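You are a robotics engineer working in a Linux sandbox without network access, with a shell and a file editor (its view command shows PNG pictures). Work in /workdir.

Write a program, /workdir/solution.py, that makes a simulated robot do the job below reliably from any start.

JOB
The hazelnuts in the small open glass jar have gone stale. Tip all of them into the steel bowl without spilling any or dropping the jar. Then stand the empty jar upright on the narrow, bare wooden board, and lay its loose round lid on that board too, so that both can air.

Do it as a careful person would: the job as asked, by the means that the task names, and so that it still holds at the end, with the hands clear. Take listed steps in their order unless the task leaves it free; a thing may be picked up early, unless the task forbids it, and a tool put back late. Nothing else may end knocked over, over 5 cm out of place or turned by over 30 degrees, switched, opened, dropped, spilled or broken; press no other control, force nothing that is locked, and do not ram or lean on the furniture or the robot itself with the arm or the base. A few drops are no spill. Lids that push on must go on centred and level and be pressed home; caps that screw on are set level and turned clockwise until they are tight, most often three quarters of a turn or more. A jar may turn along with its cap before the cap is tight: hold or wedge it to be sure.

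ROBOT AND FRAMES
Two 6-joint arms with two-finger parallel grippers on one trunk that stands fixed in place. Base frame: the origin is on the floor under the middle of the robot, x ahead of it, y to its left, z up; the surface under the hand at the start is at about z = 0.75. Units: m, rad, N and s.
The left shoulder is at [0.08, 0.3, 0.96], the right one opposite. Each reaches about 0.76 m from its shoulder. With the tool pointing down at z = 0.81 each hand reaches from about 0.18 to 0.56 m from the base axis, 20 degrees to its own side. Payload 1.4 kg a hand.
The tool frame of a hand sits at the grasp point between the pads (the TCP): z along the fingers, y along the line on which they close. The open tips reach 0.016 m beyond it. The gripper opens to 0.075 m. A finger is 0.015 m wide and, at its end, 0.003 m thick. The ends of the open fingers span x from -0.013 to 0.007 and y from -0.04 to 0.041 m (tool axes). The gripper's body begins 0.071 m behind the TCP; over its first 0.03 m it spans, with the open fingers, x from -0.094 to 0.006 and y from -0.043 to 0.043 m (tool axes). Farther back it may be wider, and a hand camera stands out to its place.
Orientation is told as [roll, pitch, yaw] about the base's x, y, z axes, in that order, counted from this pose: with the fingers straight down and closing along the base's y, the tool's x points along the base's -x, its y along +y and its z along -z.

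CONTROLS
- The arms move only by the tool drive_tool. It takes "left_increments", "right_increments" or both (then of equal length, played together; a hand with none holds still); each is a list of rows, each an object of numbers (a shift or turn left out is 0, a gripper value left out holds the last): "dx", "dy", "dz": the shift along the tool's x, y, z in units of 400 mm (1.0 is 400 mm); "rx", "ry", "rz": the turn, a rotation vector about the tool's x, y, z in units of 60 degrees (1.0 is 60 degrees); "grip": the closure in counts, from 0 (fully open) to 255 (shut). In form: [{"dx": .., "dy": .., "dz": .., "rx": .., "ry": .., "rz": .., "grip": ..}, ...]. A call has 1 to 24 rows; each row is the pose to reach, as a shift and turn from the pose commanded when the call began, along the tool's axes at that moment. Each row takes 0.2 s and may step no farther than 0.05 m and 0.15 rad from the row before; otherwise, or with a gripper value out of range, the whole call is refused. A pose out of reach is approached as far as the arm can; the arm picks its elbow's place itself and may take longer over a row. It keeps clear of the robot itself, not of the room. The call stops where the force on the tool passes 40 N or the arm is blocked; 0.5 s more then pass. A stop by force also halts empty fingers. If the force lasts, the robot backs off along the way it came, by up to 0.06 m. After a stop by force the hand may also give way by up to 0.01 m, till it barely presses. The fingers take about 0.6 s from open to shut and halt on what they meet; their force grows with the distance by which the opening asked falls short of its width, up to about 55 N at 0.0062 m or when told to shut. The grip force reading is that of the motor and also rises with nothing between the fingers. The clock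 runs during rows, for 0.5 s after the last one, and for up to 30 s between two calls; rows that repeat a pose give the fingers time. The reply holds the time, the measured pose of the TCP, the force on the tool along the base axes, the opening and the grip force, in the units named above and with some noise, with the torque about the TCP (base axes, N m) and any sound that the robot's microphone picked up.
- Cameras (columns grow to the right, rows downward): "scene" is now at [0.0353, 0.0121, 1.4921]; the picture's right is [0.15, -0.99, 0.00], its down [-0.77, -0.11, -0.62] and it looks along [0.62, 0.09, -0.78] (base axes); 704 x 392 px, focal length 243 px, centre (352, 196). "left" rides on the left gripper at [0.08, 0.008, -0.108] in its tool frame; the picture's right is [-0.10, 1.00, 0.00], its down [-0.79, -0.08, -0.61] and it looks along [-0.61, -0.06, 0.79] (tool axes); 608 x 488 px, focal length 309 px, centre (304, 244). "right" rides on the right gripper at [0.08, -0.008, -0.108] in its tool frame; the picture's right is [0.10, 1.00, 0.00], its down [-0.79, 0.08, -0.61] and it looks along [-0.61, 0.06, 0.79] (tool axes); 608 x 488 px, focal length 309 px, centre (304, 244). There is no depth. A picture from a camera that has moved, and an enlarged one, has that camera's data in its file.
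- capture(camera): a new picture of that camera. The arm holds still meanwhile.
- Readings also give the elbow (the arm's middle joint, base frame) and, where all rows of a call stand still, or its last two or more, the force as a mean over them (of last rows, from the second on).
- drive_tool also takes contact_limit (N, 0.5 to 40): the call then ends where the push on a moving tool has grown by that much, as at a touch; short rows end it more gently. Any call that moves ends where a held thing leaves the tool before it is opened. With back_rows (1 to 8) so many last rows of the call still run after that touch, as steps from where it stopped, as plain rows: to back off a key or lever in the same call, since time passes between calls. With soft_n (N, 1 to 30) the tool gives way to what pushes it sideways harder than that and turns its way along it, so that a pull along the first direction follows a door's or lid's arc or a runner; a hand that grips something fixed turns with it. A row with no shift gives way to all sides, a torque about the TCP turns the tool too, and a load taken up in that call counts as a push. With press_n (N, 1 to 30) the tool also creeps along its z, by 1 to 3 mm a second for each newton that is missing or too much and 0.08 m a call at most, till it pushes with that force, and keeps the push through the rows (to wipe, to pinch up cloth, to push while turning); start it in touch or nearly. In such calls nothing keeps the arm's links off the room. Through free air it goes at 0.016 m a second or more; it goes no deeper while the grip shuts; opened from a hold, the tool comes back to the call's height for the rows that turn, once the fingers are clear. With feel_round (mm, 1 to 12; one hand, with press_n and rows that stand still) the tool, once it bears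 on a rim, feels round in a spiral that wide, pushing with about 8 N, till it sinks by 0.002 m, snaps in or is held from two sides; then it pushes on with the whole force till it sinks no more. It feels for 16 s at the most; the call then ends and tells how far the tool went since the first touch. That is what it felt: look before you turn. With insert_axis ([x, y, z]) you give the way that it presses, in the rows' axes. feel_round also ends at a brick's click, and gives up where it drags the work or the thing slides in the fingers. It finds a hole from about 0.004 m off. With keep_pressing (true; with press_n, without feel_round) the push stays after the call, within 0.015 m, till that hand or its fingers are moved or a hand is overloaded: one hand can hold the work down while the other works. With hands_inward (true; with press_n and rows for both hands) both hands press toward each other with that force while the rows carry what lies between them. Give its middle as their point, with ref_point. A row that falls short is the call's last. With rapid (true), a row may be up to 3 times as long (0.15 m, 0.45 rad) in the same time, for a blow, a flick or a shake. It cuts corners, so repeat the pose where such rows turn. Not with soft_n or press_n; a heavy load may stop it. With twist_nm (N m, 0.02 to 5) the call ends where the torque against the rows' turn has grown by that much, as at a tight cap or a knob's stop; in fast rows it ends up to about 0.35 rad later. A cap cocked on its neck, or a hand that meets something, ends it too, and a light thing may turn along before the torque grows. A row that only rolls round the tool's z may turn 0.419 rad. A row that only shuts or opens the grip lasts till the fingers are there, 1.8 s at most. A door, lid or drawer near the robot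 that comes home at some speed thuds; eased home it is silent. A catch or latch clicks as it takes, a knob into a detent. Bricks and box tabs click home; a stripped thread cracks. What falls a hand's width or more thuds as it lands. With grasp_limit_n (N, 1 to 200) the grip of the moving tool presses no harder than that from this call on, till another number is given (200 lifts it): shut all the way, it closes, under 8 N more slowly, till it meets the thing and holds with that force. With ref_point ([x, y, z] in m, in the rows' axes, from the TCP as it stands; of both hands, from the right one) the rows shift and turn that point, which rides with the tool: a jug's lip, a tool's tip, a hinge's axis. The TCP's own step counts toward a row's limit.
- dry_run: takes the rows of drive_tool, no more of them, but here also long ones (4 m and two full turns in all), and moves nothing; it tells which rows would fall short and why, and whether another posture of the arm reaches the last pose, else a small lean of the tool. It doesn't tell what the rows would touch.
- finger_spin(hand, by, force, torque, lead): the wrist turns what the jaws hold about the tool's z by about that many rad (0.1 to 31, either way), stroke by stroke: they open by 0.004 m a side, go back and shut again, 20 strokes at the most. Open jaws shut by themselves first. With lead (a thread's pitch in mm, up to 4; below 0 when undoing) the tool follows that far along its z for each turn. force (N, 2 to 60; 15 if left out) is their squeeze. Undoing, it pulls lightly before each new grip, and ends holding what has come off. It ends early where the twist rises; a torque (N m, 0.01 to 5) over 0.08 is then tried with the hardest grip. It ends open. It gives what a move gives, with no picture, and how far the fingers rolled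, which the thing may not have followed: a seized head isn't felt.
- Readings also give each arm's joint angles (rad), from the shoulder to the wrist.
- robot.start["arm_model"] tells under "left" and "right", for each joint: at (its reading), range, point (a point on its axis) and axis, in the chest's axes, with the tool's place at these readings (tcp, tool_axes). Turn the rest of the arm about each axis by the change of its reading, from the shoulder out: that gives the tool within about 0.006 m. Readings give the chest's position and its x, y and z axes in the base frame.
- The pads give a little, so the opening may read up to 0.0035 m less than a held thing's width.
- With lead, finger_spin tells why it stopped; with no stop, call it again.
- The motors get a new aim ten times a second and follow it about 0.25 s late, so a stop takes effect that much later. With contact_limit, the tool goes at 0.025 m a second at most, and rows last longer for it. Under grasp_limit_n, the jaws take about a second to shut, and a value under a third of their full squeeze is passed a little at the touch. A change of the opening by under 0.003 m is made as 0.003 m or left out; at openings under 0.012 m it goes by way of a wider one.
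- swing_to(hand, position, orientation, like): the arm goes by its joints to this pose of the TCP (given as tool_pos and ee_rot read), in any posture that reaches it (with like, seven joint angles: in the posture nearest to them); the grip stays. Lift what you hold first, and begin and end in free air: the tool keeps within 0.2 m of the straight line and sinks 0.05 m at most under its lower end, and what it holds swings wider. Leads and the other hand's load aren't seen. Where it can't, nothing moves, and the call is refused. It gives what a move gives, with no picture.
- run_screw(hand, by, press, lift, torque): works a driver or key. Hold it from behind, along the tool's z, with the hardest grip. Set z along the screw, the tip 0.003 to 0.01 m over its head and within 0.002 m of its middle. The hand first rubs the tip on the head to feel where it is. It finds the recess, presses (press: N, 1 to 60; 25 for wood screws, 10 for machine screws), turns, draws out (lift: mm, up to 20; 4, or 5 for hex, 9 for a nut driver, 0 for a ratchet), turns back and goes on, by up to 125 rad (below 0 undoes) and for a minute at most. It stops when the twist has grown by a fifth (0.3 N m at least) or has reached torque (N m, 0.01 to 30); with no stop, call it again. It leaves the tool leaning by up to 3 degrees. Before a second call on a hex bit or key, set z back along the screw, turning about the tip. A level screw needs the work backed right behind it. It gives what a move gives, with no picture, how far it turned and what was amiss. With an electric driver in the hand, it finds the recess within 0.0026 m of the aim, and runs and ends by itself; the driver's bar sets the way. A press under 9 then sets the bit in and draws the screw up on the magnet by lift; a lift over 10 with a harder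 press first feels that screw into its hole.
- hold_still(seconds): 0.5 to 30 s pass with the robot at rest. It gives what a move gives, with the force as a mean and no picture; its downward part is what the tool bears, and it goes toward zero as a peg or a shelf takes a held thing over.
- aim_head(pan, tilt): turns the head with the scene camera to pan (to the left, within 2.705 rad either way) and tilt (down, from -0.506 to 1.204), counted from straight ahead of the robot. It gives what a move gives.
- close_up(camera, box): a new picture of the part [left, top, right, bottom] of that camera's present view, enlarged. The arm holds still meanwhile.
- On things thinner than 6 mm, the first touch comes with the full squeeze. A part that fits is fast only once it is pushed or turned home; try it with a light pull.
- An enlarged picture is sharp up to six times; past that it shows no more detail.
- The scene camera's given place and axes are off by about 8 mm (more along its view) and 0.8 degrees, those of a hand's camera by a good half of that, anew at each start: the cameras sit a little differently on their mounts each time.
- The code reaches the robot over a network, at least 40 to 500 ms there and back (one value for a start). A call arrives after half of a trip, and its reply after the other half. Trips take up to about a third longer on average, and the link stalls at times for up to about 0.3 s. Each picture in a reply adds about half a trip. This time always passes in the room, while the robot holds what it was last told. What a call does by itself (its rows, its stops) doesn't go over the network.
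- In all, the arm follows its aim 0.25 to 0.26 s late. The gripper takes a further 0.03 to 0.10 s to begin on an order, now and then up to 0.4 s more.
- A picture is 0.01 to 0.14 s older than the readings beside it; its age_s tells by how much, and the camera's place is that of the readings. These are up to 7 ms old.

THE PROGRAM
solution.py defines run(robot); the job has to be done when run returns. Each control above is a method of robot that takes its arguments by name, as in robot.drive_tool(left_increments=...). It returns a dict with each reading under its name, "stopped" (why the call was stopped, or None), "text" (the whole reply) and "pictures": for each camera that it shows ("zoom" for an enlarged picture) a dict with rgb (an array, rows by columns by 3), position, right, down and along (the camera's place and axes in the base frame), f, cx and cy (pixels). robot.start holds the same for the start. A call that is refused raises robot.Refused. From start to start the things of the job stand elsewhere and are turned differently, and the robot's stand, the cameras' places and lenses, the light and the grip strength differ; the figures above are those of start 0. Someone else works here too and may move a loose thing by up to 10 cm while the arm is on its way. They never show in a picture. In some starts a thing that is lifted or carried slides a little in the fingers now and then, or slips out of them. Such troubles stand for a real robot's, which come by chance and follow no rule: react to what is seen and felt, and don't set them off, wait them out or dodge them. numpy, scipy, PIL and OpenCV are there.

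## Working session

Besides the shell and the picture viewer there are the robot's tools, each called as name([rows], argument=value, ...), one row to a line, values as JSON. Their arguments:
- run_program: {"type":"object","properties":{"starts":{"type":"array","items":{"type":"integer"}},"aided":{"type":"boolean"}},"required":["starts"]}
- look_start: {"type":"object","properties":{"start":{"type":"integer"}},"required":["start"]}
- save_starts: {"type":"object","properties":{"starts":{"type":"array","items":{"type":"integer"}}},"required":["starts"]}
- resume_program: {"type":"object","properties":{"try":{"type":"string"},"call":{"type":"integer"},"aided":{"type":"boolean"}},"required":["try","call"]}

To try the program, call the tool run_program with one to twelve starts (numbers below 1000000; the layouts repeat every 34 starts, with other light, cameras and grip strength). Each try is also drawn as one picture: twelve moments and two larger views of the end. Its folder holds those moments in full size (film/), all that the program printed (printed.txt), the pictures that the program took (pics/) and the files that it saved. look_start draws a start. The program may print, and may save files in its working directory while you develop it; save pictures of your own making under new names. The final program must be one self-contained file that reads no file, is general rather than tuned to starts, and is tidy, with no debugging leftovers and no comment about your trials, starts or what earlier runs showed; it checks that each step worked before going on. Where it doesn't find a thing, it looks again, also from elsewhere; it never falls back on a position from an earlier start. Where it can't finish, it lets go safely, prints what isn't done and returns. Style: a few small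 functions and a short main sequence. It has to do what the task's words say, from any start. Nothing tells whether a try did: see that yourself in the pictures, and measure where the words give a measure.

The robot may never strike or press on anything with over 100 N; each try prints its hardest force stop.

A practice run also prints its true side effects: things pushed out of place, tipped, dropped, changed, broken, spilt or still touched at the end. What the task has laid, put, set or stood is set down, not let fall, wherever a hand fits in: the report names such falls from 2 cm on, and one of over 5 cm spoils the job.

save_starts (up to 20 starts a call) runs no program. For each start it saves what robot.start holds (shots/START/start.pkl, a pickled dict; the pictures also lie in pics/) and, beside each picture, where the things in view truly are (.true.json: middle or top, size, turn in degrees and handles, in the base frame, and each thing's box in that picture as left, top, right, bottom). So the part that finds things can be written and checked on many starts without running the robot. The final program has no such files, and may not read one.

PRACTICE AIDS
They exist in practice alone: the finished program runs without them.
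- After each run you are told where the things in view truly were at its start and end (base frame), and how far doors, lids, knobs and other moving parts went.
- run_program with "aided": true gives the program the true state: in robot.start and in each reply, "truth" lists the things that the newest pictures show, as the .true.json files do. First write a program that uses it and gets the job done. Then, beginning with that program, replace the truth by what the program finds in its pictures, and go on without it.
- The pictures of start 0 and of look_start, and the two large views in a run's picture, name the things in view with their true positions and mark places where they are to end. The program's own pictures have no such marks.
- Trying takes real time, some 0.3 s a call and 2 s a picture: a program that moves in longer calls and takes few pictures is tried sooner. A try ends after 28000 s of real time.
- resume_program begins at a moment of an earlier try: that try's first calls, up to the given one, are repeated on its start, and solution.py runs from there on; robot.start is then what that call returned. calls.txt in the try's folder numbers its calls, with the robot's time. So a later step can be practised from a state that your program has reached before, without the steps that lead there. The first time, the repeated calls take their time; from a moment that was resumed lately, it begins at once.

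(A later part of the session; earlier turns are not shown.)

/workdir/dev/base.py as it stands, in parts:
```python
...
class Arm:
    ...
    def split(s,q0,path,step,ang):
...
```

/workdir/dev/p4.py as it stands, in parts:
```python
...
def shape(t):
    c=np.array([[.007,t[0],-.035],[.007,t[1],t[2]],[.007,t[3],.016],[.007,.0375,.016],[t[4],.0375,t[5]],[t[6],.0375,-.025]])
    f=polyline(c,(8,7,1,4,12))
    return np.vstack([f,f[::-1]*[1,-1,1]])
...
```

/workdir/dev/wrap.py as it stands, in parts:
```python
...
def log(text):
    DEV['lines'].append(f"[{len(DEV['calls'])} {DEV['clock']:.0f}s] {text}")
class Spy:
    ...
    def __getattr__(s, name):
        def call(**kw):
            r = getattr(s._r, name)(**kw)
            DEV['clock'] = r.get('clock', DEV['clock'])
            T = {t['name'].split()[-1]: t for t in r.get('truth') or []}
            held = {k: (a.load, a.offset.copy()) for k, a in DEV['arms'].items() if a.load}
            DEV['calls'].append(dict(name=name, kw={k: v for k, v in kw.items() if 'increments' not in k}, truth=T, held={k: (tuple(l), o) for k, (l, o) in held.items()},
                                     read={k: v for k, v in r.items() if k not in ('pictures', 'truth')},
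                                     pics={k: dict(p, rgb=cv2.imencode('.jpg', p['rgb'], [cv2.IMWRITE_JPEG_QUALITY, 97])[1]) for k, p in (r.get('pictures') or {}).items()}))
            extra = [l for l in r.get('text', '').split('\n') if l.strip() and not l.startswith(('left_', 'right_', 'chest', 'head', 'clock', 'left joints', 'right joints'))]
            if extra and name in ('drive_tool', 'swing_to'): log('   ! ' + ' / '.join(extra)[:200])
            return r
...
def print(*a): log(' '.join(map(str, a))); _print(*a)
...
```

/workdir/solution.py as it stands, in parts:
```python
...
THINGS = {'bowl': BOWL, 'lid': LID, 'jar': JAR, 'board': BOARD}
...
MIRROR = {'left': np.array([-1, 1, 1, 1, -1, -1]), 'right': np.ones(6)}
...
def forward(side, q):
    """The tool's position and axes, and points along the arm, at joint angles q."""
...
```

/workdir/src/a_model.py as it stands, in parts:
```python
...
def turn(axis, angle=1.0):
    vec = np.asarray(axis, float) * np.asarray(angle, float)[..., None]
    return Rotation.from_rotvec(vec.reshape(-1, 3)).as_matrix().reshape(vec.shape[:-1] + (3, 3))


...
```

```bash
cd /workdir; cat > dev/tilt.py <<'E'
import pickle,sys,glob,numpy as np
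for d in sorted(sum([glob.glob('runs/'+a+'*') for a in sys.argv[1:]],[]),key=lambda d:(d[:8],int(d.split('start')[1]))):
    C=pickle.load(open(d+'/calls.pkl','rb')); out=[]
    for i,c in enumerate(C):
        T=c['truth']
        if c['name']=='drive_tool' and 'jar' in T and 'bowl' in T and T['jar'].get('tilt',0)>20:
            j=np.array(T['jar']['centre']); b=np.array(T['bowl']['centre'])
            out.append(f"{i+1}:{T['jar']['tilt']}@{np.hypot(*(j-b)[:2])*100:.0f}/{(T['jar']['foot_top_z'][0]-.851)*100:.0f}")
    print(d[5:],' '.join(out))
E
python dev/tilt.py 011 012; sed -n 1,60p runs/012_start4/log.txt | cut -c1-200
```

```text
011_start6 33:58@7/-1 35:58@7/-1 36:87@8/-1 37:120@6/-2 38:156@2/6 39:157@2/6 40:157@2/6 43:101@7/-1 44:59@8/-1
012_start0 34:61@16/3 35:102@6/2 36:62@8/2 38:63@8/2 39:93@8/3 40:128@5/2 41:164@1/9 42:165@1/10 43:165@1/10 46:111@7/3 47:64@8/4 48:103@6/3 49:62@16/4
012_start1 34:57@11/2 35:93@3/2 36:57@7/1 38:59@8/2 39:88@8/3 40:123@6/2 41:160@1/9 42:160@1/9 43:161@1/9 46:103@7/3 47:59@8/2 48:95@3/2 49:54@12/3
012_start2 33:59@8/1 35:59@8/0 36:88@8/1 37:122@6/1 38:159@1/8 39:160@1/8 40:159@1/8 43:102@7/1 44:60@8/1
012_start3 34:59@19/3 35:97@9/3 36:59@8/1 38:58@8/1 39:88@8/2 40:123@5/1 41:160@1/8 42:160@0/8 43:160@1/8 46:106@6/2 47:60@8/2 48:98@9/3 49:60@19/3
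012_start4 34:64@34/0 35:100@15/-1 36:57@8/-1 38:57@9/-2 39:99@15/0 40:67@34/0 80:64@34/0 81:99@15/-1 82:57@8/-1 84:58@8/-0 85:87@9/2 86:117@5/-1 87:62@9/5 88:103@15/2 89:70@34/1 130:65@33/0 131:99@15/-1 132:57@8/0 134:57@8/0 135:87@9/2 136:119@6/1 137:158@2/7 138:157@2/7 139:152@1/4 140:113@7/5 141:60@8/4 142:101@14/1 143:69@33/1 184:65@32/2 185:98@15/2 186:57@8/0 188:57@8/1 189:87@9/2 190:120@6/2 191:157@1/8 192:158@1/8 193:157@1/8 196:58@8/1
012_start5 34:63@24/3 35:100@10/5 36:59@8/1 38:59@8/2 39:89@8/3 40:122@6/2 41:160@1/10 42:160@1/9 43:160@1/9 46:61@8/3 47:101@10/5 48:64@25/4
012_start7 34:60@14/3 35:100@4/4 36:60@8/1 38:60@8/1 39:90@8/3 40:125@6/2 41:162@1/10 42:161@1/9 43:162@1/10 46:109@7/2 47:62@8/3
012_start8 74:60@8/1 76:60@8/1 77:90@8/2 78:125@5/2 79:161@0/9 80:162@0/9 81:162@0/9 84:104@7/1 85:61@8/1
012_start9 93:60@8/0 95:60@8/0 96:91@8/2 97:125@5/3 98:163@0/11 99:163@0/11 100:163@0/11 103:108@7/1 104:61@8/1 105:83@22/-1
012_start16 34:61@11/4 35:99@4/2 36:56@7/-1 38:57@8/-0 39:86@8/1 40:120@6/0 41:158@2/8 42:158@2/8 43:159@2/8 46:103@7/1 47:58@8/2 48:102@4/3 49:57@12/5
012_start18 34:66@34/1 35:103@16/-1 36:57@8/-1 38:57@8/-1 39:87@9/1 40:124@6/1 41:159@5/3 42:159@5/3 43:159@5/3 46:59@8/2 47:104@16/-0 48:66@34/1
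012_start23 74:60@9/-0 76:60@9/-0 77:90@9/2 78:122@6/0 79:156@2/7 80:157@2/8 81:156@2/7 84:107@8/1 85:62@9/2
[10 16s] track bowl [0.528 0.188 0.75 ] 0.48
[11 16s] track lid [ 0.472 -0.316  0.75 ] 0.57
[12 16s] track jar [ 0.465 -0.212  0.75 ] 0.32
[13 16s] track board [ 0.652 -0.256  0.75 ] 0.41
[14 16s] pouring with right 154
[18 37s] sight jar [ 2.1 11.5 -1.1] [ 6.8 -0.9] 0.27
[18 37s]    offset [-0.4  0.2  0.3  0.9  0.9 -1.2] bias [-0.1  4.2  0. ] dz -0.1
[22 43s] sight jar [-0.3 -3.1 -1. ] [ 1.8 -0.3] 0.26
[22 43s]    offset [-0.3  0.2  0.3  1.1  1.1 -1.7] bias [-0.6  1.4  0. ] dz -0.4
[26 49s] sight jar [-0.3  0.6  0.3] [ 2.  -2.1] 0.26
[26 49s]    offset [-0.2  0.3  0.4  1.2  1.2 -2.3] bias [-1.3  1.8  0. ] dz 0.2
[27 52s] down [ 2.8 -0.3 -0.2]
[29 55s] down [-1.4 -0.3 -0.5]
[31 58s] width 0.0655
[33 62s] lifted, weight 3.30
[37 75s] track bowl [0.527 0.189 0.75 ] 0.31
[38 78s]    ! stops so far: 1 / stopped in row 1 (right hand): the arm was blocked; the commanded pose is now the measured one
[38 78s] Trouble: the right arm was stopped: stopped in row 1 (right hand): the arm was blocked; the commanded pose is now the measured one.
[39 82s]    ! stops so far: 1
[40 87s]    ! stops so far: 1
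[41 91s]    ! stops so far: 1
[42 92s]    ! stops so far: 1
[42 92s] hover [ 0.464 -0.21   0.75 ] lean 0 cost 1.1 weight 5.05
[43 94s]    ! stops so far: 1
[44 95s]    ! stops so far: 1
[45 96s]    ! stops so far: 1
[46 98s]    ! stops so far: 1
[47 99s]    ! stops so far: 1
[47 99s] touch [5.9 5.  2.2] lags [0.7 2.2 1.1 2.2 6.2]
[48 100s]    ! stops so far: 1
[49 101s]    ! stops so far: 1
[50 104s]    ! stops so far: 1
[51 106s]    ! stops so far: 1
[52 107s]    ! stops so far: 1
[53 111s]    ! stops so far: 1
[54 116s]    ! stops so far: 1
[55 117s]    ! stops so far: 1
[56 117s] track bowl [0.526 0.19  0.75 ] 0.48
[57 117s] track lid [ 0.47  -0.314  0.75 ] 0.56
[58 117s] track jar [ 0.475 -0.201  0.75 ] 0.35
[59 117s] track board [ 0.651 -0.254  0.75 ] 0.39
[60 117s] pouring with right 154
[61 128s]    ! stops so far: 1
[62 133s]    ! stops so far: 1
[64 134s] sight jar [-2.3  1.7  1.4] [5.5 1. ] 0.29
[64 134s]    offset [-0.2  0.5  0.5  1.1  1.8 -2.4] bias [-3.3  2.2  0. ] dz 1.1
[65 137s]    ! stops so far: 1
[66 139s]    ! stops so far: 1
[68 140s] sight jar [ 0.3 -2.9 -1.2] [ 1.9 -1.8] 0.27
[68 140s]    offset [-0.2  0.5  0.5  1.2  1.8 -2.9] bias [-3.2 -0.5  0. ] dz -1.0
[69 143s]    ! stops so far: 1
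[70 144s]    ! stops so far: 1
[72 146s] sight jar [-0.   0.2 -0.6] [2.  0.2] 0.27
[72 146s]    offset [-0.2  0.6  0.5  1.2  1.9 -3.1] bias [-3.2 -0.3  0. ] dz -0.5
[73 149s]    ! stops so far: 1
[73 149s] down [-0.5  0.4  1. ]
[74 150s]    ! stops so far: 1
[75 152s]    ! stops so far: 1
[75 152s] down [ 2.9 -2.  -0.9]
[76 153s]    ! stops so far: 1
```

View /workdir/runs/012_start4/film.png

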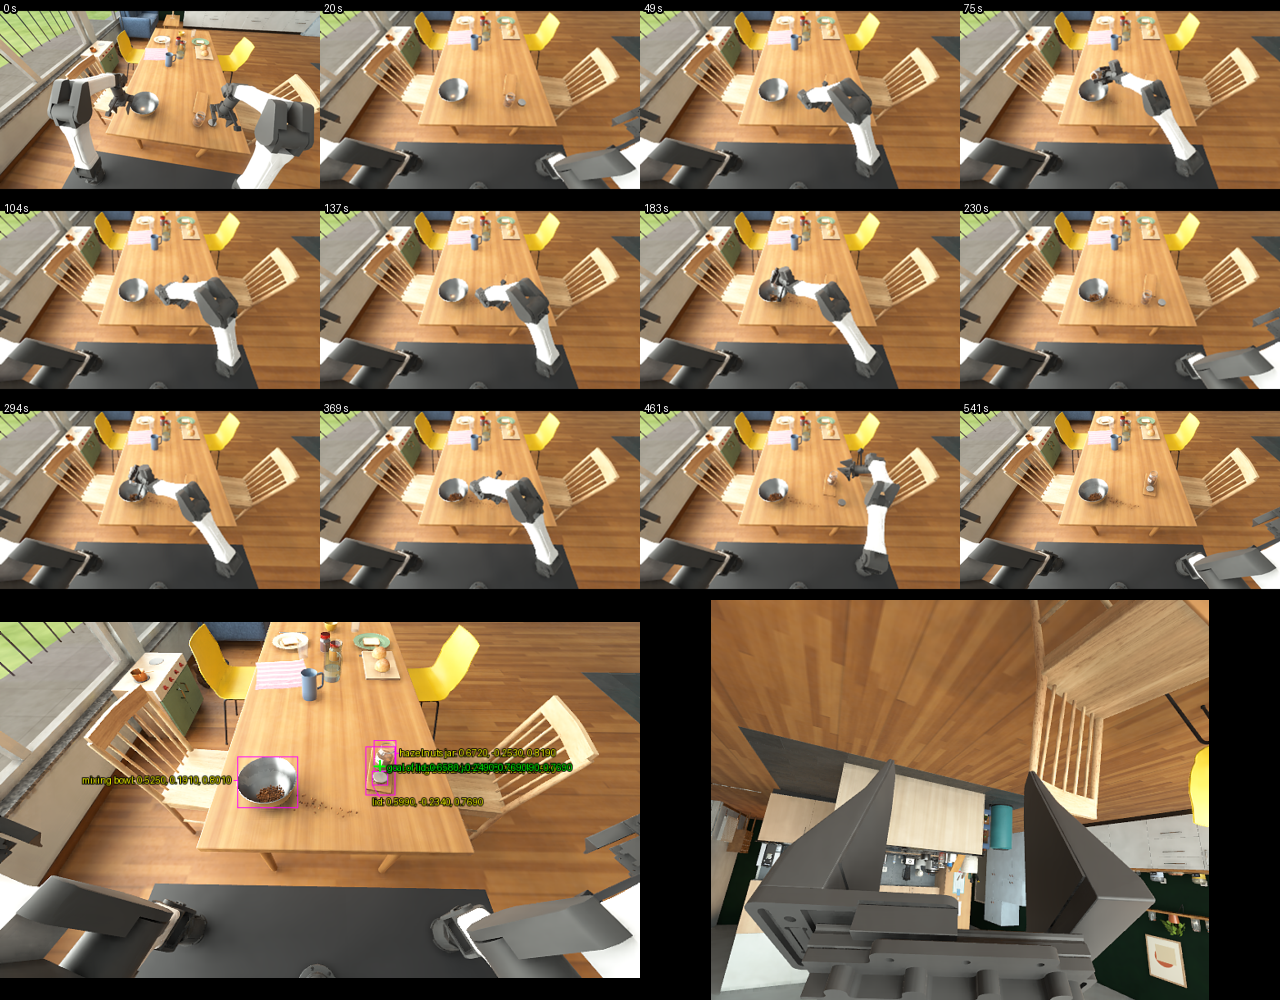

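```bash
cd /workdir; cat > dev/held.py <<'E'
import pickle,sys,glob,numpy as np
sys.path.insert(0,'/workdir')
import solution as S
np.set_printoptions(suppress=True,linewidth=200)
def dirs(args): return sorted(sum([glob.glob('runs/'+a+('*' if 'start' not in a else '')) for a in args],[]),key=lambda d:(d[:8],int(d.split('start')[1])))
if __name__=='__main__':
  for d in dirs(sys.argv[1:]):
    C=pickle.load(open(d+'/calls.pkl','rb')); out=[]; last=None
    for i,c in enumerate(C):
        T=c['truth']
        if c['name']=='drive_tool' and c['held']:
            for side,(load,off) in c['held'].items():
                name,dip,foot,axis=load[:4]
                if name not in T: continue
                q=(np.delete(c['read'][side+'_joint angles'],2)-S.ZERO)*S.MIRROR[side]+off
                pos,rot,_=S.forward(side,q)
                p=pos+rot@(foot+axis*S.THINGS[name].height/2); tilt=np.degrees(np.arccos((rot@axis)[2]))
                e=(np.array(T[name]['centre'])-p)*1e3
                key=(name,side,dip)
                if key!=last: out.append(f'\n   {key}'); last=key; prev=None
                if prev is None or np.linalg.norm(p-prev)>0.02:
                    out.append(f"{i+1}:t{tilt:.0f}{T[name].get('tilt',0)-tilt:+.0f}[{e[0]:.0f},{e[1]:.0f},{e[2]:.0f}]"); prev=p
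    print(d[5:],' '.join(out))
E
python dev/held.py 011 012 | cut -c1-330
```

```text
011_start6 
   ('jar', 'left', 154) 31:t2-1[1,7,0] 33:t60-2[-3,-5,-17] 36:t90-3[-6,-3,-22] 37:t124-4[-6,2,-27] 38:t161-5[4,4,-31] 43:t105-4[-5,-4,-25] 44:t61-2[-3,-7,-20] 45:t1+1[2,8,2] 49:t1-0[2,8,1] 
   ('jar', 'right', 42) 84:t0-0[1,4,-3] 86:t0-0[1,14,1] 89:t1+0[2,13,2] 
   ('lid', 'right', 60) 123:t1+0[20,4,-1] 125:t1+0[18,5,1] 129:t1+0[18,6,2]
012_start0 
   ('jar', 'left', 154) 32:t1-0[-13,-3,-0] 34:t59+2[-10,-6,4] 35:t99+3[-11,1,6] 36:t59+3[-17,3,5] 39:t90+3[-18,7,6] 40:t125+3[-17,8,5] 41:t161+3[-20,8,7] 46:t108+3[-18,6,5] 47:t61+3[-17,3,6] 48:t100+3[-11,3,7] 49:t60+2[-10,-4,5] 50:t2+1[-14,-4,0] 53:t1+0[-15,-5,-0] 
   ('jar', 'right', 55) 106:t1+0[1,5,-2] 108:t1+0[6,8,1] 111:t0+1[6,6,2] 
   ('lid', 'right', 75) 146:t0-0[4,3,-2] 148:t0+1[3,7,1] 152:t0+1[3,8,1]
012_start1 
   ('jar', 'left', 154) 32:t2+0[-3,0,-2] 34:t57-0[-5,-2,-2] 35:t94-1[-5,-7,1] 36:t59-2[-2,-8,3] 39:t90-2[-3,-5,1] 40:t125-2[-4,-5,-2] 41:t162-2[-2,-7,-4] 46:t105-2[-4,-9,-1] 47:t61-2[-2,-8,2] 48:t97-2[-6,-5,1] 49:t54-0[-4,-1,-1] 50:t2-0[-1,2,-1] 53:t1+1[-2,1,-0] 
   ('jar', 'right', 42) 88:t0-0[3,3,-2] 90:t1-1[4,4,-1] 93:t0+1[4,3,-1] 
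   ('lid', 'right', 50) 127:t0-0[2,2,0] 129:t0+1[4,3,-1] 133:t0+1[4,3,-1]
012_start2 
   ('jar', 'left', 154) 31:t1-1[-8,-1,-0] 33:t60-1[-11,-8,-4] 36:t89-1[-13,-5,-6] 37:t124-2[-14,-2,-7] 38:t161-2[-11,-1,-6] 43:t104-2[-13,-6,-7] 44:t60-0[-10,-8,-4] 45:t1+1[-7,-0,-6] 48:t1+2[-7,-0,-5] 
   ('lid', 'right', 60) 81:t0-0[0,5,0] 83:t1+0[1,5,1] 86:t0+1[1,5,1]
012_start3 
   ('jar', 'left', 154) 32:t2-1[1,-1,0] 34:t59+0[-1,-3,2] 35:t98-1[-2,-3,5] 36:t60-1[-2,-4,4] 39:t90-2[-1,-0,2] 40:t124-1[-1,-0,1] 41:t161-1[-1,-1,0] 46:t107-1[-1,-4,2] 47:t61-1[-1,-4,5] 48:t99-1[-1,-1,3] 49:t59+1[0,-1,1] 50:t1+1[1,-1,0] 54:t0+1[1,-3,1] 
   ('jar', 'right', 55) 89:t0-0[2,-4,-2] 91:t1+0[1,-5,1] 96:t0-0[0,-2,1] 
   ('lid', 'right', 50) 129:t1-1[-3,-6,-1] 131:t14-1[-4,-3,-0] 132:t0+2[-4,-5,2] 135:t1+1[-3,-3,2]
012_start4 
   ('jar', 'right', 154) 32:t1+0[9,6,-2] 34:t64-0[5,6,-1] 35:t101-1[2,4,-4] 36:t59-2[2,5,-9] 39:t101-2[4,2,-5] 40:t68-1[6,4,-2] 41:t3-1[9,3,-3] 46:t2-1[9,4,-1] 78:t1-0[8,6,-1] 80:t64-0[5,9,1] 81:t101-2[1,7,2] 82:t59-2[2,4,-2] 86:t119-2[3,4,-2] 87:t64-2[2,5,-2] 88:t105-2[3,4,0] 89:t70+0[5,7,-1] 90:t5+1[8,6,-0] 94:t1+1[8,8,-1] 128
   ('lid', 'right', 50) 235:t0-0[10,6,0] 237:t0+1[8,8,2] 242:t0-0[8,11,2]
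012_start5 
   ('jar', 'right', 154) 32:t2-2[-1,-4,-1] 34:t63+0[-3,2,5] 35:t101-1[-3,-1,16] 36:t59-0[-5,-7,16] 40:t122-0[-3,-6,13] 41:t160-0[-5,-5,12] 46:t61+0[-5,-7,16] 47:t102-1[-2,-4,14] 48:t63+1[-2,0,5] 49:t0+2[-1,-4,-0] 54:t0+1[1,-5,0] 
   ('jar', 'right', 42) 87:t0-0[-5,-9,-2] 89:t1+0[-4,-8,-2] 92:t0+1[-3,-9,-2] 
   ('lid', 'right', 50) 125:t0-0[-2,-5,1] 127:t1-1[-3,-7,-2] 130:t0-0[-3,-7,-2]
012_start7 
   ('jar', 'left', 154) 32:t1-0[3,-8,-3] 34:t59+1[3,-10,0] 35:t100-0[4,-10,3] 36:t60+0[5,-9,4] 39:t90+0[5,-6,5] 40:t125+0[5,-6,4] 41:t162+0[3,-9,2] 46:t108+1[5,-10,4] 47:t62+0[5,-9,5] 48:t3+0[2,-3,2] 51:t2+0[1,-4,2] 
   ('lid', 'right', 75) 86:t1+0[-5,-3,0] 88:t0-0[-6,-5,1] 92:t0+1[-5,-5,2]
012_start8 
   ('jar', 'left', 42) 32:t2+0[4,10,-2] 34:t0-0[6,8,1] 36:t0+1[6,6,1] 
   ('jar', 'left', 154) 72:t1-0[-1,3,-1] 74:t59+1[-3,6,3] 77:t89+1[-4,5,1] 78:t124+1[-5,5,0] 79:t161+0[-6,7,1] 84:t104+0[-5,8,-0] 85:t61+0[-2,8,1] 86:t1+0[-1,4,-1] 89:t0+1[-1,3,-0] 
   ('jar', 'right', 32) 124:t1-0[-0,7,-2] 126:t1+0[1,7,-2] 130:t0+1[1,8,-1] 
   ('lid', 'right', 50) 162:t0-0[4,4,-2] 164:t0-0[3,5,-1] 168:t0-0[3,6,-1]
012_start9 
   ('jar', 'left', 42) 50:t1-0[-18,2,0] 52:t1+0[-17,1,4] 57:t0+1[-16,1,5] 
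   ('jar', 'left', 147) 91:t0+1[-24,-1,-2] 93:t59+1[-23,-4,1] 96:t90+1[-23,-6,1] 97:t124+1[-23,-5,2] 98:t161+2[-24,-2,4] 103:t107+1[-24,-6,2] 104:t61+0[-23,-2,1] 105:t81+2[-17,-1,3] 106:t0+2[-20,2,-1] 110:t0+2[-19,2,-1] 
   ('jar', 'right', 55) 143:t0-0[5,-8,-3] 145:t1+0[2,-1,4] 149:t1+0[3,-2,4] 
   ('lid', 'right', 60) 185:t0-0[12,-10,-0] 187:t1-0[8,-8,3] 192:t1+0[8,-7,3]
012_start16 
   ('jar', 'left', 154) 32:t2+1[3,-4,-2] 34:t61+0[-2,-1,-4] 35:t102-3[-7,-10,-11] 36:t60-4[1,-17,-9] 39:t90-4[1,-14,-12] 40:t125-5[3,-12,-15] 41:t162-4[9,-14,-17] 46:t108-5[2,-17,-15] 47:t62-4[1,-19,-7] 48:t104-2[-6,-6,-10] 49:t58-1[-0,1,-3] 50:t2-1[5,-3,-1] 53:t1-1[5,-3,-1] 
   ('jar', 'right', 23) 88:t1-1[4,5,-1] 90:t2-1[4,8,-1] 93:t0-0[4,8,-1] 
   ('lid', 'right', 50) 127:t0+1[3,8,-0] 134:t0+1[3,7,2] 
   ('lid', 'right', 43) 166:t1-1[2,7,0] 168:t9-1[1,8,-1] 171:t8-0[2,8,-0]
012_start18 
   ('jar', 'left', 154) 32:t1-1[1,-3,-0] 34:t66-0[-3,-4,-0] 35:t104-1[-5,-8,-3] 36:t60-3[-2,-10,-5] 40:t126-2[-0,-7,-10] 41:t161-2[1,-7,-11] 46:t61-2[-2,-10,-5] 47:t105-1[-4,-5,-4] 48:t66-0[-3,-1,-1] 49:t1+0[1,-3,1] 53:t1+1[1,-2,0] 
   ('jar', 'right', 42) 88:t0-0[-5,-5,-0] 90:t0+1[-8,-2,3] 94:t0+1[-8,-1,3] 
   ('lid', 'right', 60) 128:t0-0[-2,-2,0] 130:t0-0[-5,-2,2] 133:t0-0[-4,-2,2]
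012_start23 
   ('jar', 'right', 32) 32:t1+0[2,-2,-2] 34:t1+0[2,-1,-1] 39:t0-0[3,-3,-1] 
   ('jar', 'left', 154) 72:t2+0[3,-3,-1] 74:t59+1[-3,-7,-6] 77:t90-0[-2,-9,-9] 78:t124-2[3,-12,-11] 79:t161-5[9,-12,-14] 84:t108-1[3,-7,-11] 85:t61+1[-1,-4,-6] 86:t1+0[4,-2,-0] 89:t0+1[3,-3,-0] 
   ('jar', 'right', 23) 125:t1+0[4,-4,-2] 127:t0+1[4,-5,1] 130:t1+0[4,-8,1] 
   ('lid', 'right', 50) 164:t0-0[4,-9,0] 166:t1-0[4,-10,2] 169:t0-0[5,-10,2]
```

```bash
cd /workdir; sed -i "s/'left joints', 'right joints'))/'left joints', 'right joints', 'stops so far'))/" dev/wrap.py; grep -E "track|margin|hover|touch" runs/012_start5/log.txt | tail -28 | head -18; echo; grep -E "track|margin|hover|touch" runs/012_start23/log.txt | tail -28 | head -18; echo; grep -B6 -A8 "Trouble" runs/012_start0/log.txt; echo;  grep -B9 -A8 "Trouble" runs/012_start9/log.txt
```

```text
[106 168s] track jar [ 0.681 -0.076  0.75 ] 0.37
[107 168s] track board [ 0.688 -0.137  0.75 ] 0.22
[108 168s] margin 0.044
[128 196s] hover [ 0.702 -0.207  0.762] lean 0 cost 1.6 weight 0.49
[129 196s] track board [ 0.679 -0.149  0.75 ] 0.17
[134 201s] touch [0.3 1.1 2.4] lags [-0.3 -2.  -0.   2.5  6.4]
[143 214s] track bowl [0.6   0.111 0.75 ] 0.49
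[144 214s] track lid [ 0.707 -0.214  0.75 ] 0.57
[145 214s] track jar [ 0.682 -0.083  0.75 ] 0.37
[146 214s] track board [ 0.677 -0.146  0.75 ] 0.19
[148 214s] track board [0.924 0.51  0.75 ] 0.26
[149 214s] margin -0.602
[152 222s] track bowl [0.6   0.111 0.75 ] 0.49
[153 222s] track lid [ 0.707 -0.214  0.75 ] 0.57
[154 222s] track jar [ 0.683 -0.084  0.75 ] 0.38
[155 222s] track board [0.923 0.51  0.75 ] 0.27
[159 226s] track bowl [0.6   0.111 0.75 ] 0.49
[160 226s] track lid [ 0.707 -0.214  0.75 ] 0.56

[146 247s] track board [ 0.778 -0.225  0.75 ] 0.23
[147 247s] margin 0.047
[167 283s] hover [ 0.693 -0.211  0.762] lean 0 cost 2.1 weight 0.15
[168 283s] track board [ 0.773 -0.214  0.75 ] 0.18
[174 291s] touch [ 1.   1.1 -1.7] lags [ 0.   1.3  1.6 -1.9  2.1  6.3]
[183 306s] track bowl [0.61  0.225 0.75 ] 0.50
[184 306s] track lid [ 0.706 -0.211  0.75 ] 0.54
[185 306s] track jar [ 0.8   -0.224  0.75 ] 0.43
[186 306s] track board [ 0.773 -0.218  0.75 ] 0.18
[188 306s] track board [ 0.615 -0.548  0.75 ] 0.17
[192 315s] track board [0.966 0.56  0.75 ] 0.28
[193 315s] margin -0.646
[196 323s] track bowl [0.608 0.232 0.75 ] 0.49
[197 323s] track lid [ 0.702 -0.204  0.75 ] 0.58
[198 323s] track jar [ 0.796 -0.217  0.75 ] 0.42
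[199 323s] track board [0.965 0.56  0.75 ] 0.27
[203 330s] track bowl [0.607 0.232 0.75 ] 0.50
[204 330s] track lid [ 0.702 -0.203  0.75 ] 0.57

[69 117s] track board [ 0.497 -0.255  0.75 ] 0.40
[70 117s] margin -0.107
[70 117s] carry Carry(cost=np.float64(3.099715530754816), side='right', dip=55, spot=array([ 0.47033421, -0.31280131,  0.762     ]))
[74 129s] sight jar [-13.7   4.2   5. ] [0.9 1.9] 0.39
[74 129s]    offset [-0.4  0.6  0.2 -1.1  0.9 -1.5] bias [-3.3  2.2  0. ] dz 0.9
[78 133s] sight jar [-10.5   6.7  -3.3] [-1.4 -1.6] 0.04
[78 133s] Trouble: the jar is not under the hand.
[84 143s] track bowl [0.63  0.182 0.75 ] 0.44
[85 143s] track lid [ 0.264 -0.11   0.75 ] 0.49
[86 143s] track jar [0.393 0.035 0.75 ] 0.38
[87 143s] track board [ 0.491 -0.258  0.75 ] 0.41
[88 143s] carry Carry(cost=np.float64(3.1115117015210427), side='right', dip=55, spot=array([ 0.46454017, -0.31615398,  0.762     ]))
[92 156s] sight jar [-0.5  3.9  1.8] [ 3.3 -1.4] 0.40
[92 156s]    offset [-0.2  0.4  0.2  0.1  1.4 -1.2] bias [-7.5  1.3  0. ] dz 0.5
[96 160s] sight jar [-1.1 -0.9  1.3] [ 1.7 -1.1] 0.40

[10 13s] track bowl [0.649 0.315 0.75 ] 0.47
[11 13s] track lid [0.394 0.007 0.75 ] 0.55
[12 13s] track jar [0.586 0.002 0.75 ] 0.39
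[13 13s] track board [ 0.553 -0.191  0.75 ] 0.41
[14 13s] pouring with left 147
[18 28s] sight jar [ 14.7 -16.8 -10.3] [ 6.8 -3.5] 0.31
[18 28s]    offset [ 0.6 -0.8 -0.   1.6  0.9 -0.6] bias [ 12.  -12.8   0. ] dz -0.8
[22 32s] sight jar [12.  -2.   2.1] [ 2.1 -0.4] 0.13
[22 32s] Trouble: the jar is not under the hand.
[28 44s] track bowl [0.661 0.303 0.75 ] 0.47
[29 44s] track lid [ 0.405 -0.006  0.75 ] 0.55
[30 44s] track jar [ 0.598 -0.01   0.75 ] 0.38
[31 44s] track board [ 0.564 -0.204  0.75 ] 0.41
[32 44s] direct inf staged Carry(cost=np.float64(8.999876687907173), side='left', dip=42, spot=array([0.544, 0.096, 0.75 ]))
[36 56s] sight jar [-3.6 20.5 -9. ] [4.2 2.7] 0.34
[36 56s]    offset [ 0.3 -0.2 -0.7 -2.2  0.6 -4. ] bias [22.  -9.8  0. ] dz 0.0
[40 61s] sight jar [ 2.8 -0.5 -0.9] [-0.8  0.7] 0.41
```

```bash
cd /workdir; cat > dev/pic.py <<'E'
import pickle,sys,numpy as np,cv2
sys.path.insert(0,'/workdir')
def calls(d): return pickle.load(open('/workdir/runs/'+d+'/calls.pkl','rb'))
def pic(c):
    p=dict(list(c['pics'].values())[0]); p['rgb']=cv2.imdecode(p['rgb'],1); return p
def sheet(ims,cols,out='view/a.png',w=None):
    H=max(i.shape[0] for i in ims); W=max(i.shape[1] for i in ims)
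    ims=[np.pad(i,((0,H-i.shape[0]),(0,W-i.shape[1]),(0,0))) for i in ims]
    ims+=[ims[0]*0]*(-len(ims)%cols)
    a=np.vstack([np.hstack(ims[k:k+cols]) for k in range(0,len(ims),cols)])
    if w: a=cv2.resize(a,None,fx=w/a.shape[1],fy=w/a.shape[1],interpolation=cv2.INTER_AREA)
    cv2.imwrite('/workdir/'+out,a[...,::-1])
if __name__=='__main__':
    ims=[]
    for a in sys.argv[2:]:
        d,ns=a.split(':'); C=calls(d)
        ims+=[pic(C[int(n)-1])['rgb'] for n in ns.split(',')]
    sheet(ims,int(sys.argv[1]),w=1600)
E
python dev/pic.py 3 012_start5:13,146,148 012_start23:13,186,192
```

```text
(no output)
```

View /workdir/view/a.png

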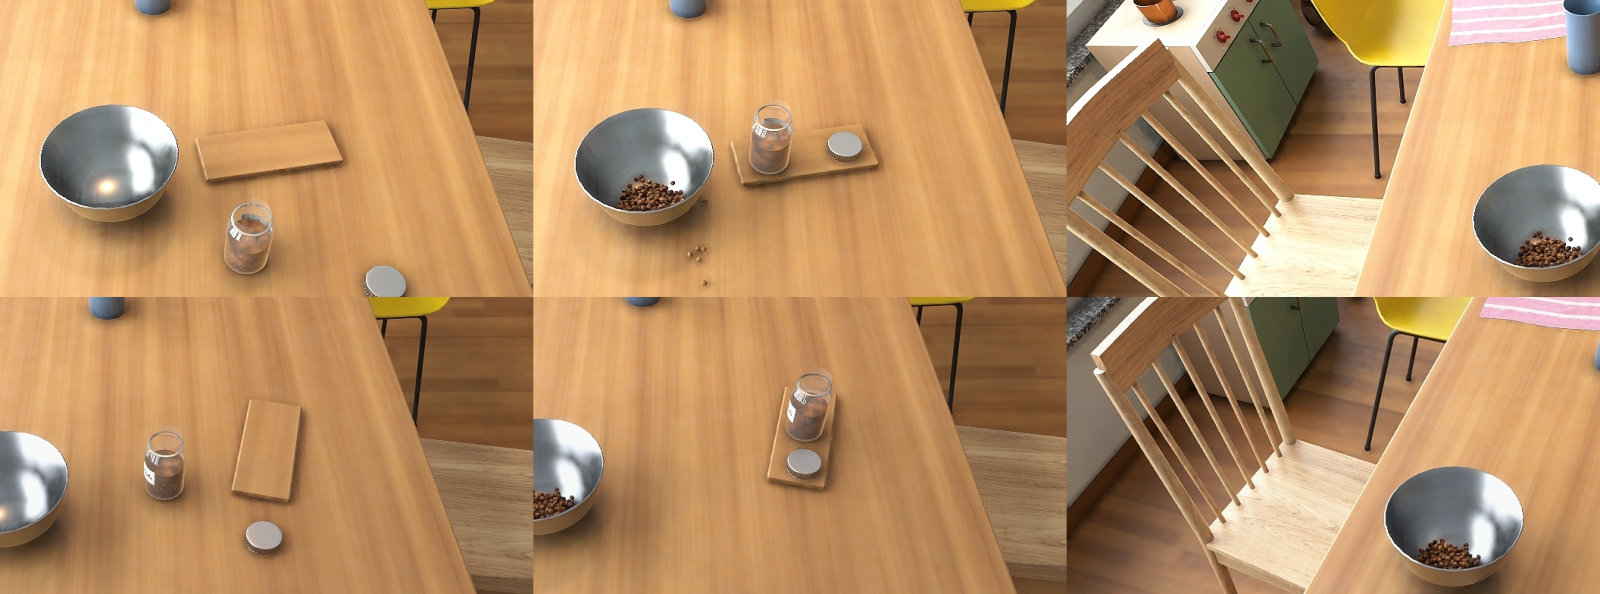

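```bash
cd /workdir; python - <<'E'
import pickle,sys,numpy as np,cv2
sys.path.insert(0,'dev')
from pic import *
L=pickle.load(open('runs/008_start11/log.pkl','rb'))
print([(x['tag'],x['cam']) for x in L])
ims=[x['pic']['rgb'] for x in L if x['cam']=='left']
ims=[i if i.ndim==3 else cv2.imdecode(i,1) for i in ims]
ims=[i[60:360,160:460] for i in ims]
for s in [0,1,2,3,4,5,7,8,9,16,18,23]:
    C=calls(f'012_start{s}')
    c=[c for c in C if c['name']=='capture' and c['held'] and c['kw']['camera']!='scene'][-1]
    ims.append(pic(c)['rgb'][60:360,160:460])
sheet(ims,6)
E
```

```text
[('hover', 'left'), ('down', 'left'), ('shut', 'left'), ('lift', 'left'), ('60', 'left'), ('60', 'scene'), ('90', 'left'), ('100', 'left'), ('110', 'left'), ('110', 'scene'), ('120', 'left'), ('130', 'left'), ('140', 'left'), ('140', 'scene'), ('150', 'left'), ('160', 'left'), ('170', 'left'), ('170', 'scene'), ('back', 'left'), ('back', 'scene')]
```

View /workdir/view/a.png

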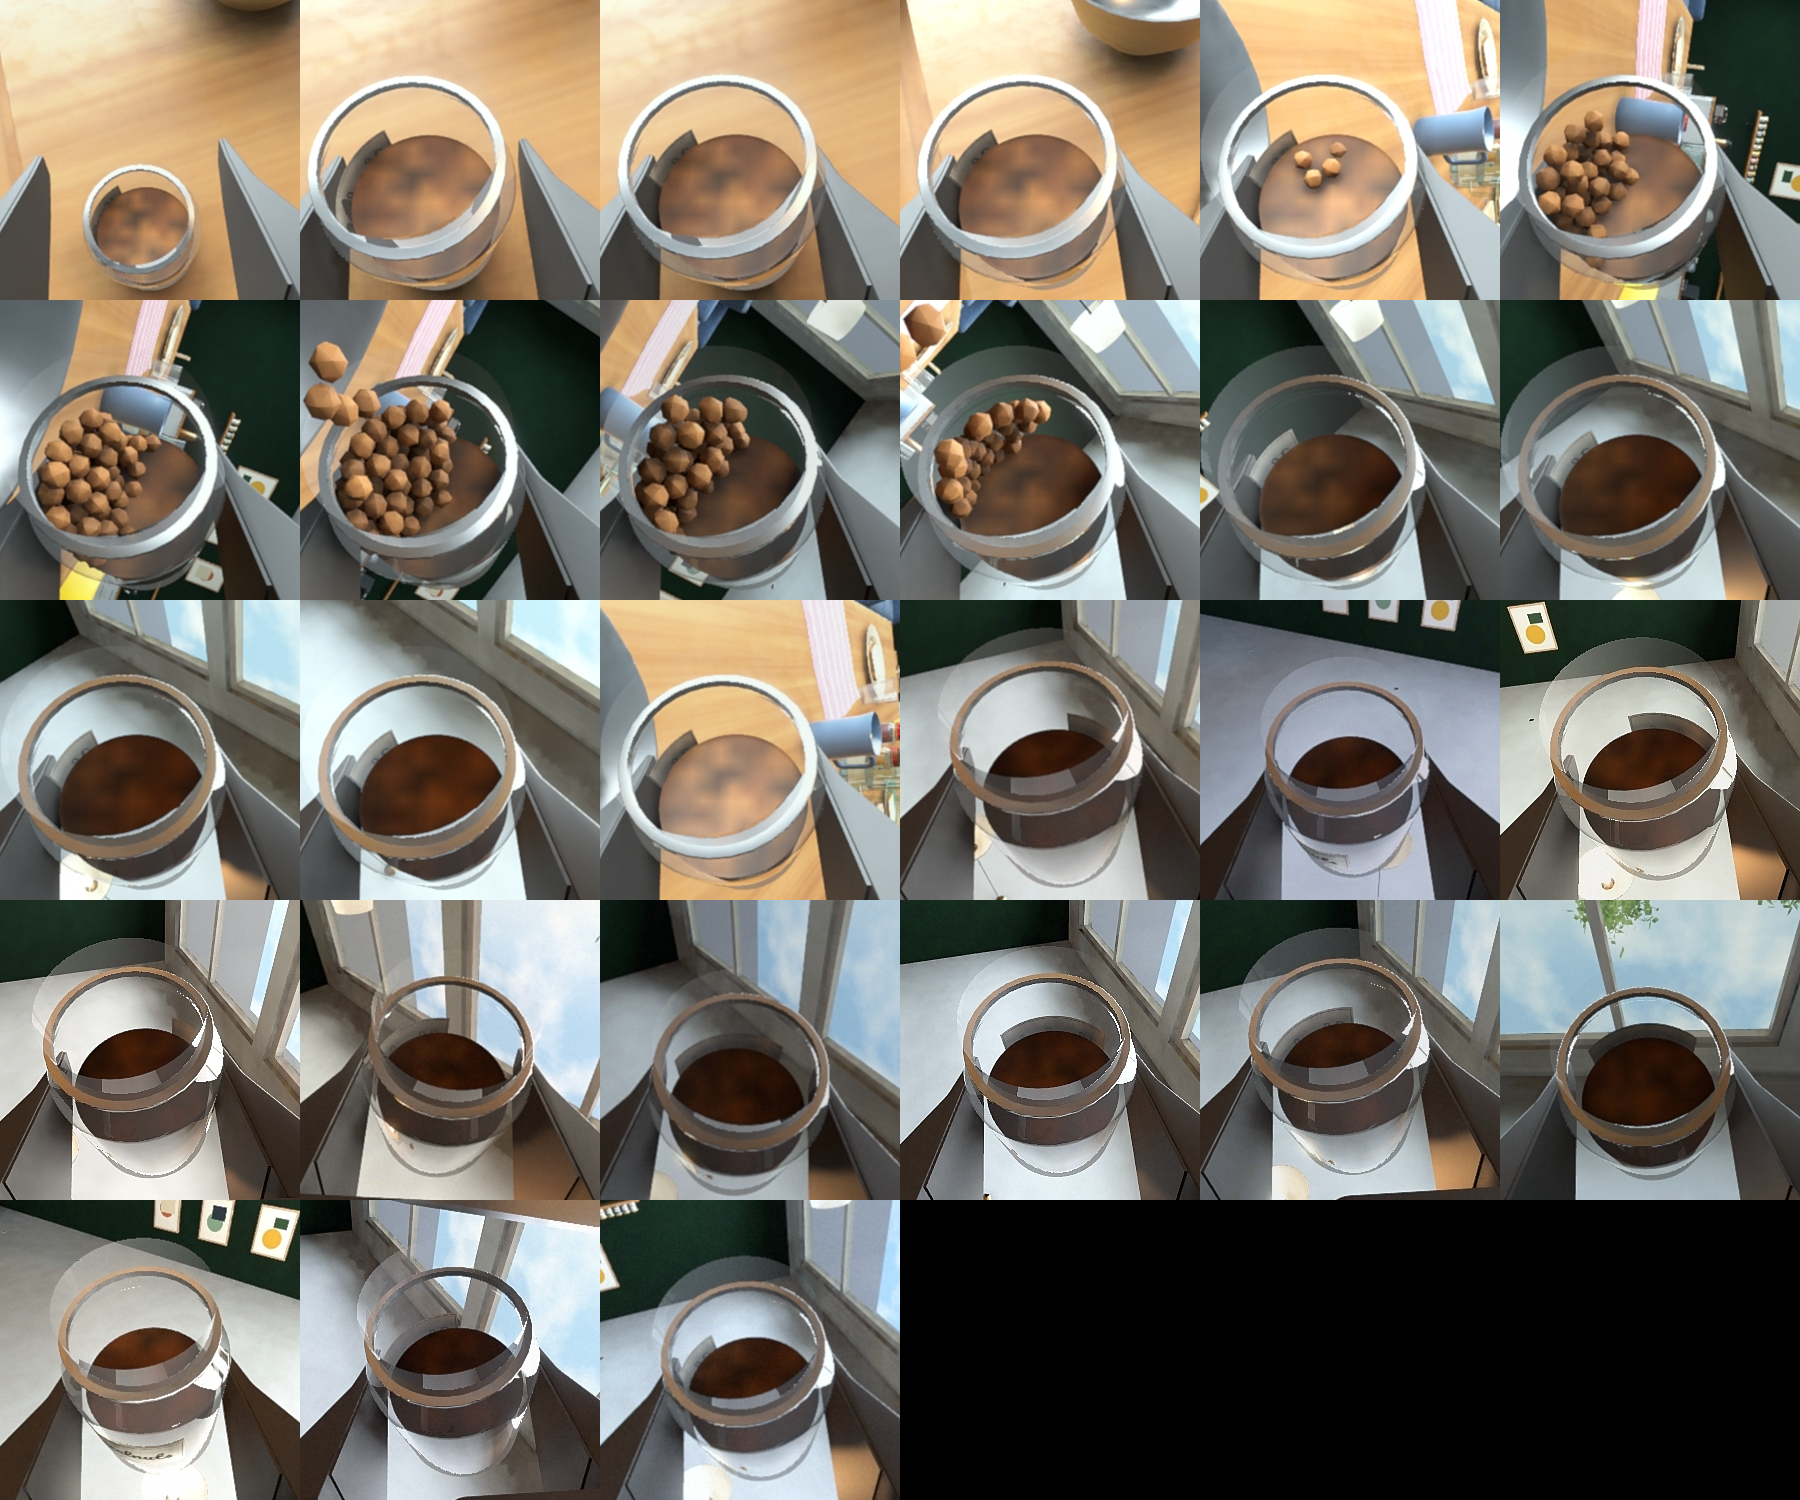

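```bash
cd /workdir; cat > dev/moved.py <<'E'
import sys,pickle,numpy as np
sys.path.insert(0,'/workdir/dev')
from held import dirs,S
for d in dirs(sys.argv[1:]):
    C=pickle.load(open(d+'/calls.pkl','rb')); last={}
    for i,c in enumerate(C):
        held=[l[0] for l,o in c['held'].values()]
        for n,t in c['truth'].items():
            if n not in S.THINGS: continue
            p=np.array(t['centre'])
            if n in last and n not in held and np.linalg.norm(p-last[n])>0.0045:
                r=c['read']; 
                print(d[5:],i+1,c['name'],r.get('clock'),n,last[n],'->',p,'tilt',t.get('tilt'),[ (s,np.round(np.linalg.norm(np.array(r[s+'_tool_pos'])-last[n]),3)) for s in('left','right') if s+'_tool_pos' in r])
            last[n]=p
E
python dev/moved.py 011 012; sed -n 70,80p runs/012_start0/calls.txt
```

```text
011_start6 30 drive_tool 39.5 jar [0.313 0.139 0.807] -> [0.318 0.139 0.807] tilt 1 [('left', np.float64(0.009)), ('right', np.float64(0.749))]
012_start0 75 drive_tool 130.9 jar [0.452 0.007 0.807] -> [0.4   0.027 0.807] tilt 0 [('left', np.float64(0.669)), ('right', np.float64(0.092))]
012_start0 76 drive_tool 131.8 jar [0.4   0.027 0.807] -> [0.387 0.032 0.807] tilt 0 [('left', np.float64(0.631)), ('right', np.float64(0.103))]
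012_start4 152 drive_tool 335.4 jar [ 0.503 -0.18   0.808] -> [ 0.507 -0.176  0.808] tilt 3 [('left', np.float64(0.845)), ('right', np.float64(0.015))]
012_start16 177 drive_tool 259.0 lid [ 0.756 -0.233  0.774] -> [ 0.757 -0.233  0.769] tilt 0 [('left', np.float64(1.027)), ('right', np.float64(0.019))]
70 118.4 s close_up
71 124.5 s drive_tool
72 127.8 s drive_tool
73 128.8 s hold_still
74 128.9 s capture
75 130.9 s drive_tool
76 131.8 s drive_tool
77 132.8 s hold_still
78 132.9 s capture
79 134.6 s drive_tool
80 135.3 s drive_tool
```

```bash
cd /workdir; cat dev/t2.py | head -40; cat > dev/t5.py <<'E'
import sys,pickle,numpy as np
sys.path.insert(0,'/workdir/dev')
from held import dirs,S
from scipy.optimize import least_squares
# fit constant offsets to truth of the held jar
for d in dirs(['011','012']):
    C=pickle.load(open(d+'/calls.pkl','rb')); D=[]
    for i,c in enumerate(C):
        T=c['truth']
        if c['name']=='drive_tool' and c['held']:
            for side,(load,off) in c['held'].items():
                if load[0]=='jar' and load[1]>140 and T['jar']['centre'][2]>.82:
                    if D and np.abs(D[0][2]-load[2]).max()>0: continue
                    q=(np.delete(c['read'][side+'_joint angles'],2)-S.ZERO)*S.MIRROR[side]
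                    D.append((side,q,load[2],load[3],np.array(T['jar']['centre']),T['jar'].get('tilt',0),off))
    side=D[0][0]; q=np.array([x[1] for x in D]); foot,axis=D[0][2:4]; P=np.array([x[4] for x in D]); tl=np.radians([x[5] for x in D])
    def f(u,full=True):
        pos,rot,_=S.forward(side,q+u[:6]); ax=S.turn(u[9:12])@axis
        e=pos+rot@(foot+axis*.057+u[6:9])-P; t=np.arccos(np.clip((rot@ax)[:,2],-1,1))-tl
        return np.r_[e.ravel()/.002,t/.01,u[:6]/.05,u[6:9]/.002,u[9:]/.015] if full else e
    u=least_squares(f,np.zeros(12)).x
    print(d[5:],side,np.degrees(u[:6]).round(1),'used',np.degrees(D[0][6]).round(1),(u[6:9]*1e3).round(1),'res',(abs(f(u,False)).max(0)*1e3).round(1))
E
python dev/t5.py
```

```text
import pickle,time,json
for f in('a_model','b_see','c_arm','d_plan'): exec(open(f'src/{f}.py').read())
np.set_printoptions(precision=2,suppress=True,linewidth=170)
def scene_of(s):
    T={}
    import glob
    for f in glob.glob(f'shots/{s}/pics/*.true.json'):
        for t in json.load(open(f))['things']: T[t['name'].split()[-1]]=t
    if len(T)<4:
        for f in glob.glob(f'runs/*_start{s}/log.pkl'):
            for e in pickle.load(open(f,'rb')):
                for t in e.get('truth') or []: T.setdefault(t['name'].split()[-1],t)
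    sc=Scene.__new__(Scene);sc.feet={k:np.r_[t['centre'][:2],TABLE] for k,t in T.items()};sc.along=heading(np.radians(T['board']['yaw'])) if 'board' in T else None
    return sc
if __name__=='__main__':
  for s in range(34):
    sc=scene_of(s);t0=time.time()
    if len(sc.feet)<4: print(s,'missing',set(THINGS)-set(sc.feet));continue
    h,c=pouring_costs(sc,sc.feet['jar']);out=str(c[:,0]);spots,bc=board_costs(sc,'jar')
    cj=best_carry('jar',sc.feet['jar'],spots,bc,sc.obstacles('jar'));sc.feet['jar']=cj.spot
    cl=best_carry('lid',sc.feet['lid'],*board_costs(sc,'lid'),sc.obstacles('lid'))
    print(s,out,f"jar {cj.cost:.1f} {cj.side[0]}{cj.dip} {(cj.spot-sc.feet['board'])@sc.along:.3f} lid {cl.cost:.1f} {cl.side[0]}{cl.dip} {(cl.spot-sc.feet['board'])@sc.along:.3f} {time.time()-t0:.1f}s")
011_start6 left [ 0.7  3.1 -3.7  4.4  2.8 -0.1] used [ 0.7 -0.5 -0.6  0.3  2.4 -2.8] [ 3.6 -0.7 -7.3] res [2.9 3.7 2.7]
012_start0 left [-0.7 -2.4  4.2 -4.8  0.   0.3] used [-0.4 -0.3 -0.3 -0.8 -0.  -1.2] [-3.8  2.7 -9.3] res [3.1 3.2 2.9]
012_start1 left [ 0.3  0.2 -0.1  1.   0.5 -0.7] used [ 0.5  0.4  0.1 -0.4 -0.7  0.2] [ 1.  -1.   0.4] res [1.4 2.4 1.8]
012_start2 left [-0.2 -1.7  2.3 -0.9 -1.3  2.2] used [ 0.2 -0.4 -0.  -1.1  1.2  3.1] [ 2.1  0.1 -2.9] res [6.  2.9 3. ]
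012_start3 left [ 0.4  0.3 -0.1  0.6  0.8 -1.4] used [ 0.4  0.3  0.4  0.3 -0.1 -0.6] [ 1.3  0.7 -1.2] res [1.1 2.6 2.4]
012_start4 right [-0.2  2.6 -3.6  4.3  1.  -1.1] used [-0.2  0.3  0.4  1.2  1.2 -2.3] [ 0.8 -0.3  1.1] res [1.4 2.7 1.5]
012_start5 right [-1.2 -0.7  2.1 -1.1 -3.3  2. ] used [-0.4  0.9  0.8 -0.1 -0.6  2.4] [-0.8  0.2 -3.5] res [1.5 2.8 3. ]
012_start7 left [ 0.2  1.4 -1.5  1.9  0.1  0.6] used [ 0.6  0.3  0.6  1.3 -0.8  0.9] [ 0.1 -1.5 -0.5] res [4.7 3.6 1.8]
012_start8 left [-0.1 -0.2  0.7 -0.7 -0.2 -0.4] used [-0.8  0.1 -0.3  0.3  0.  -0.3] [-1.1  0.4 -3.1] res [1.5 2.3 1.9]
012_start9 left [ 0.3 -3.9  7.  -7.2  0.4 -2.6] used [ 0.7  0.  -0.8 -2.8  0.8 -2.8] [-3.9 -3.  -5.3] res [6.  4.1 3.4]
012_start16 left [ 0.   2.2 -2.9  3.5 -0.4 -0.3] used [ 0.8  0.5  0.1 -0.  -0.6  2.2] [6.3 2.  4.5] res [3.9 2.8 2.8]
012_start18 left [-0.   0.9 -1.   1.7 -0.5 -1.2] used [ 0.4  0.1  0.1  0.4 -0.9  0.4] [ 2.6  1.5 -0.3] res [1.8 2.5 3.2]
012_start23 left [ 1.   1.7 -2.   3.9  2.1 -4. ] used [ 1.6  1.1  0.2 -0.8  0.2 -1.2] [5.  2.3 3.8] res [4.2 4.1 1.7]
```

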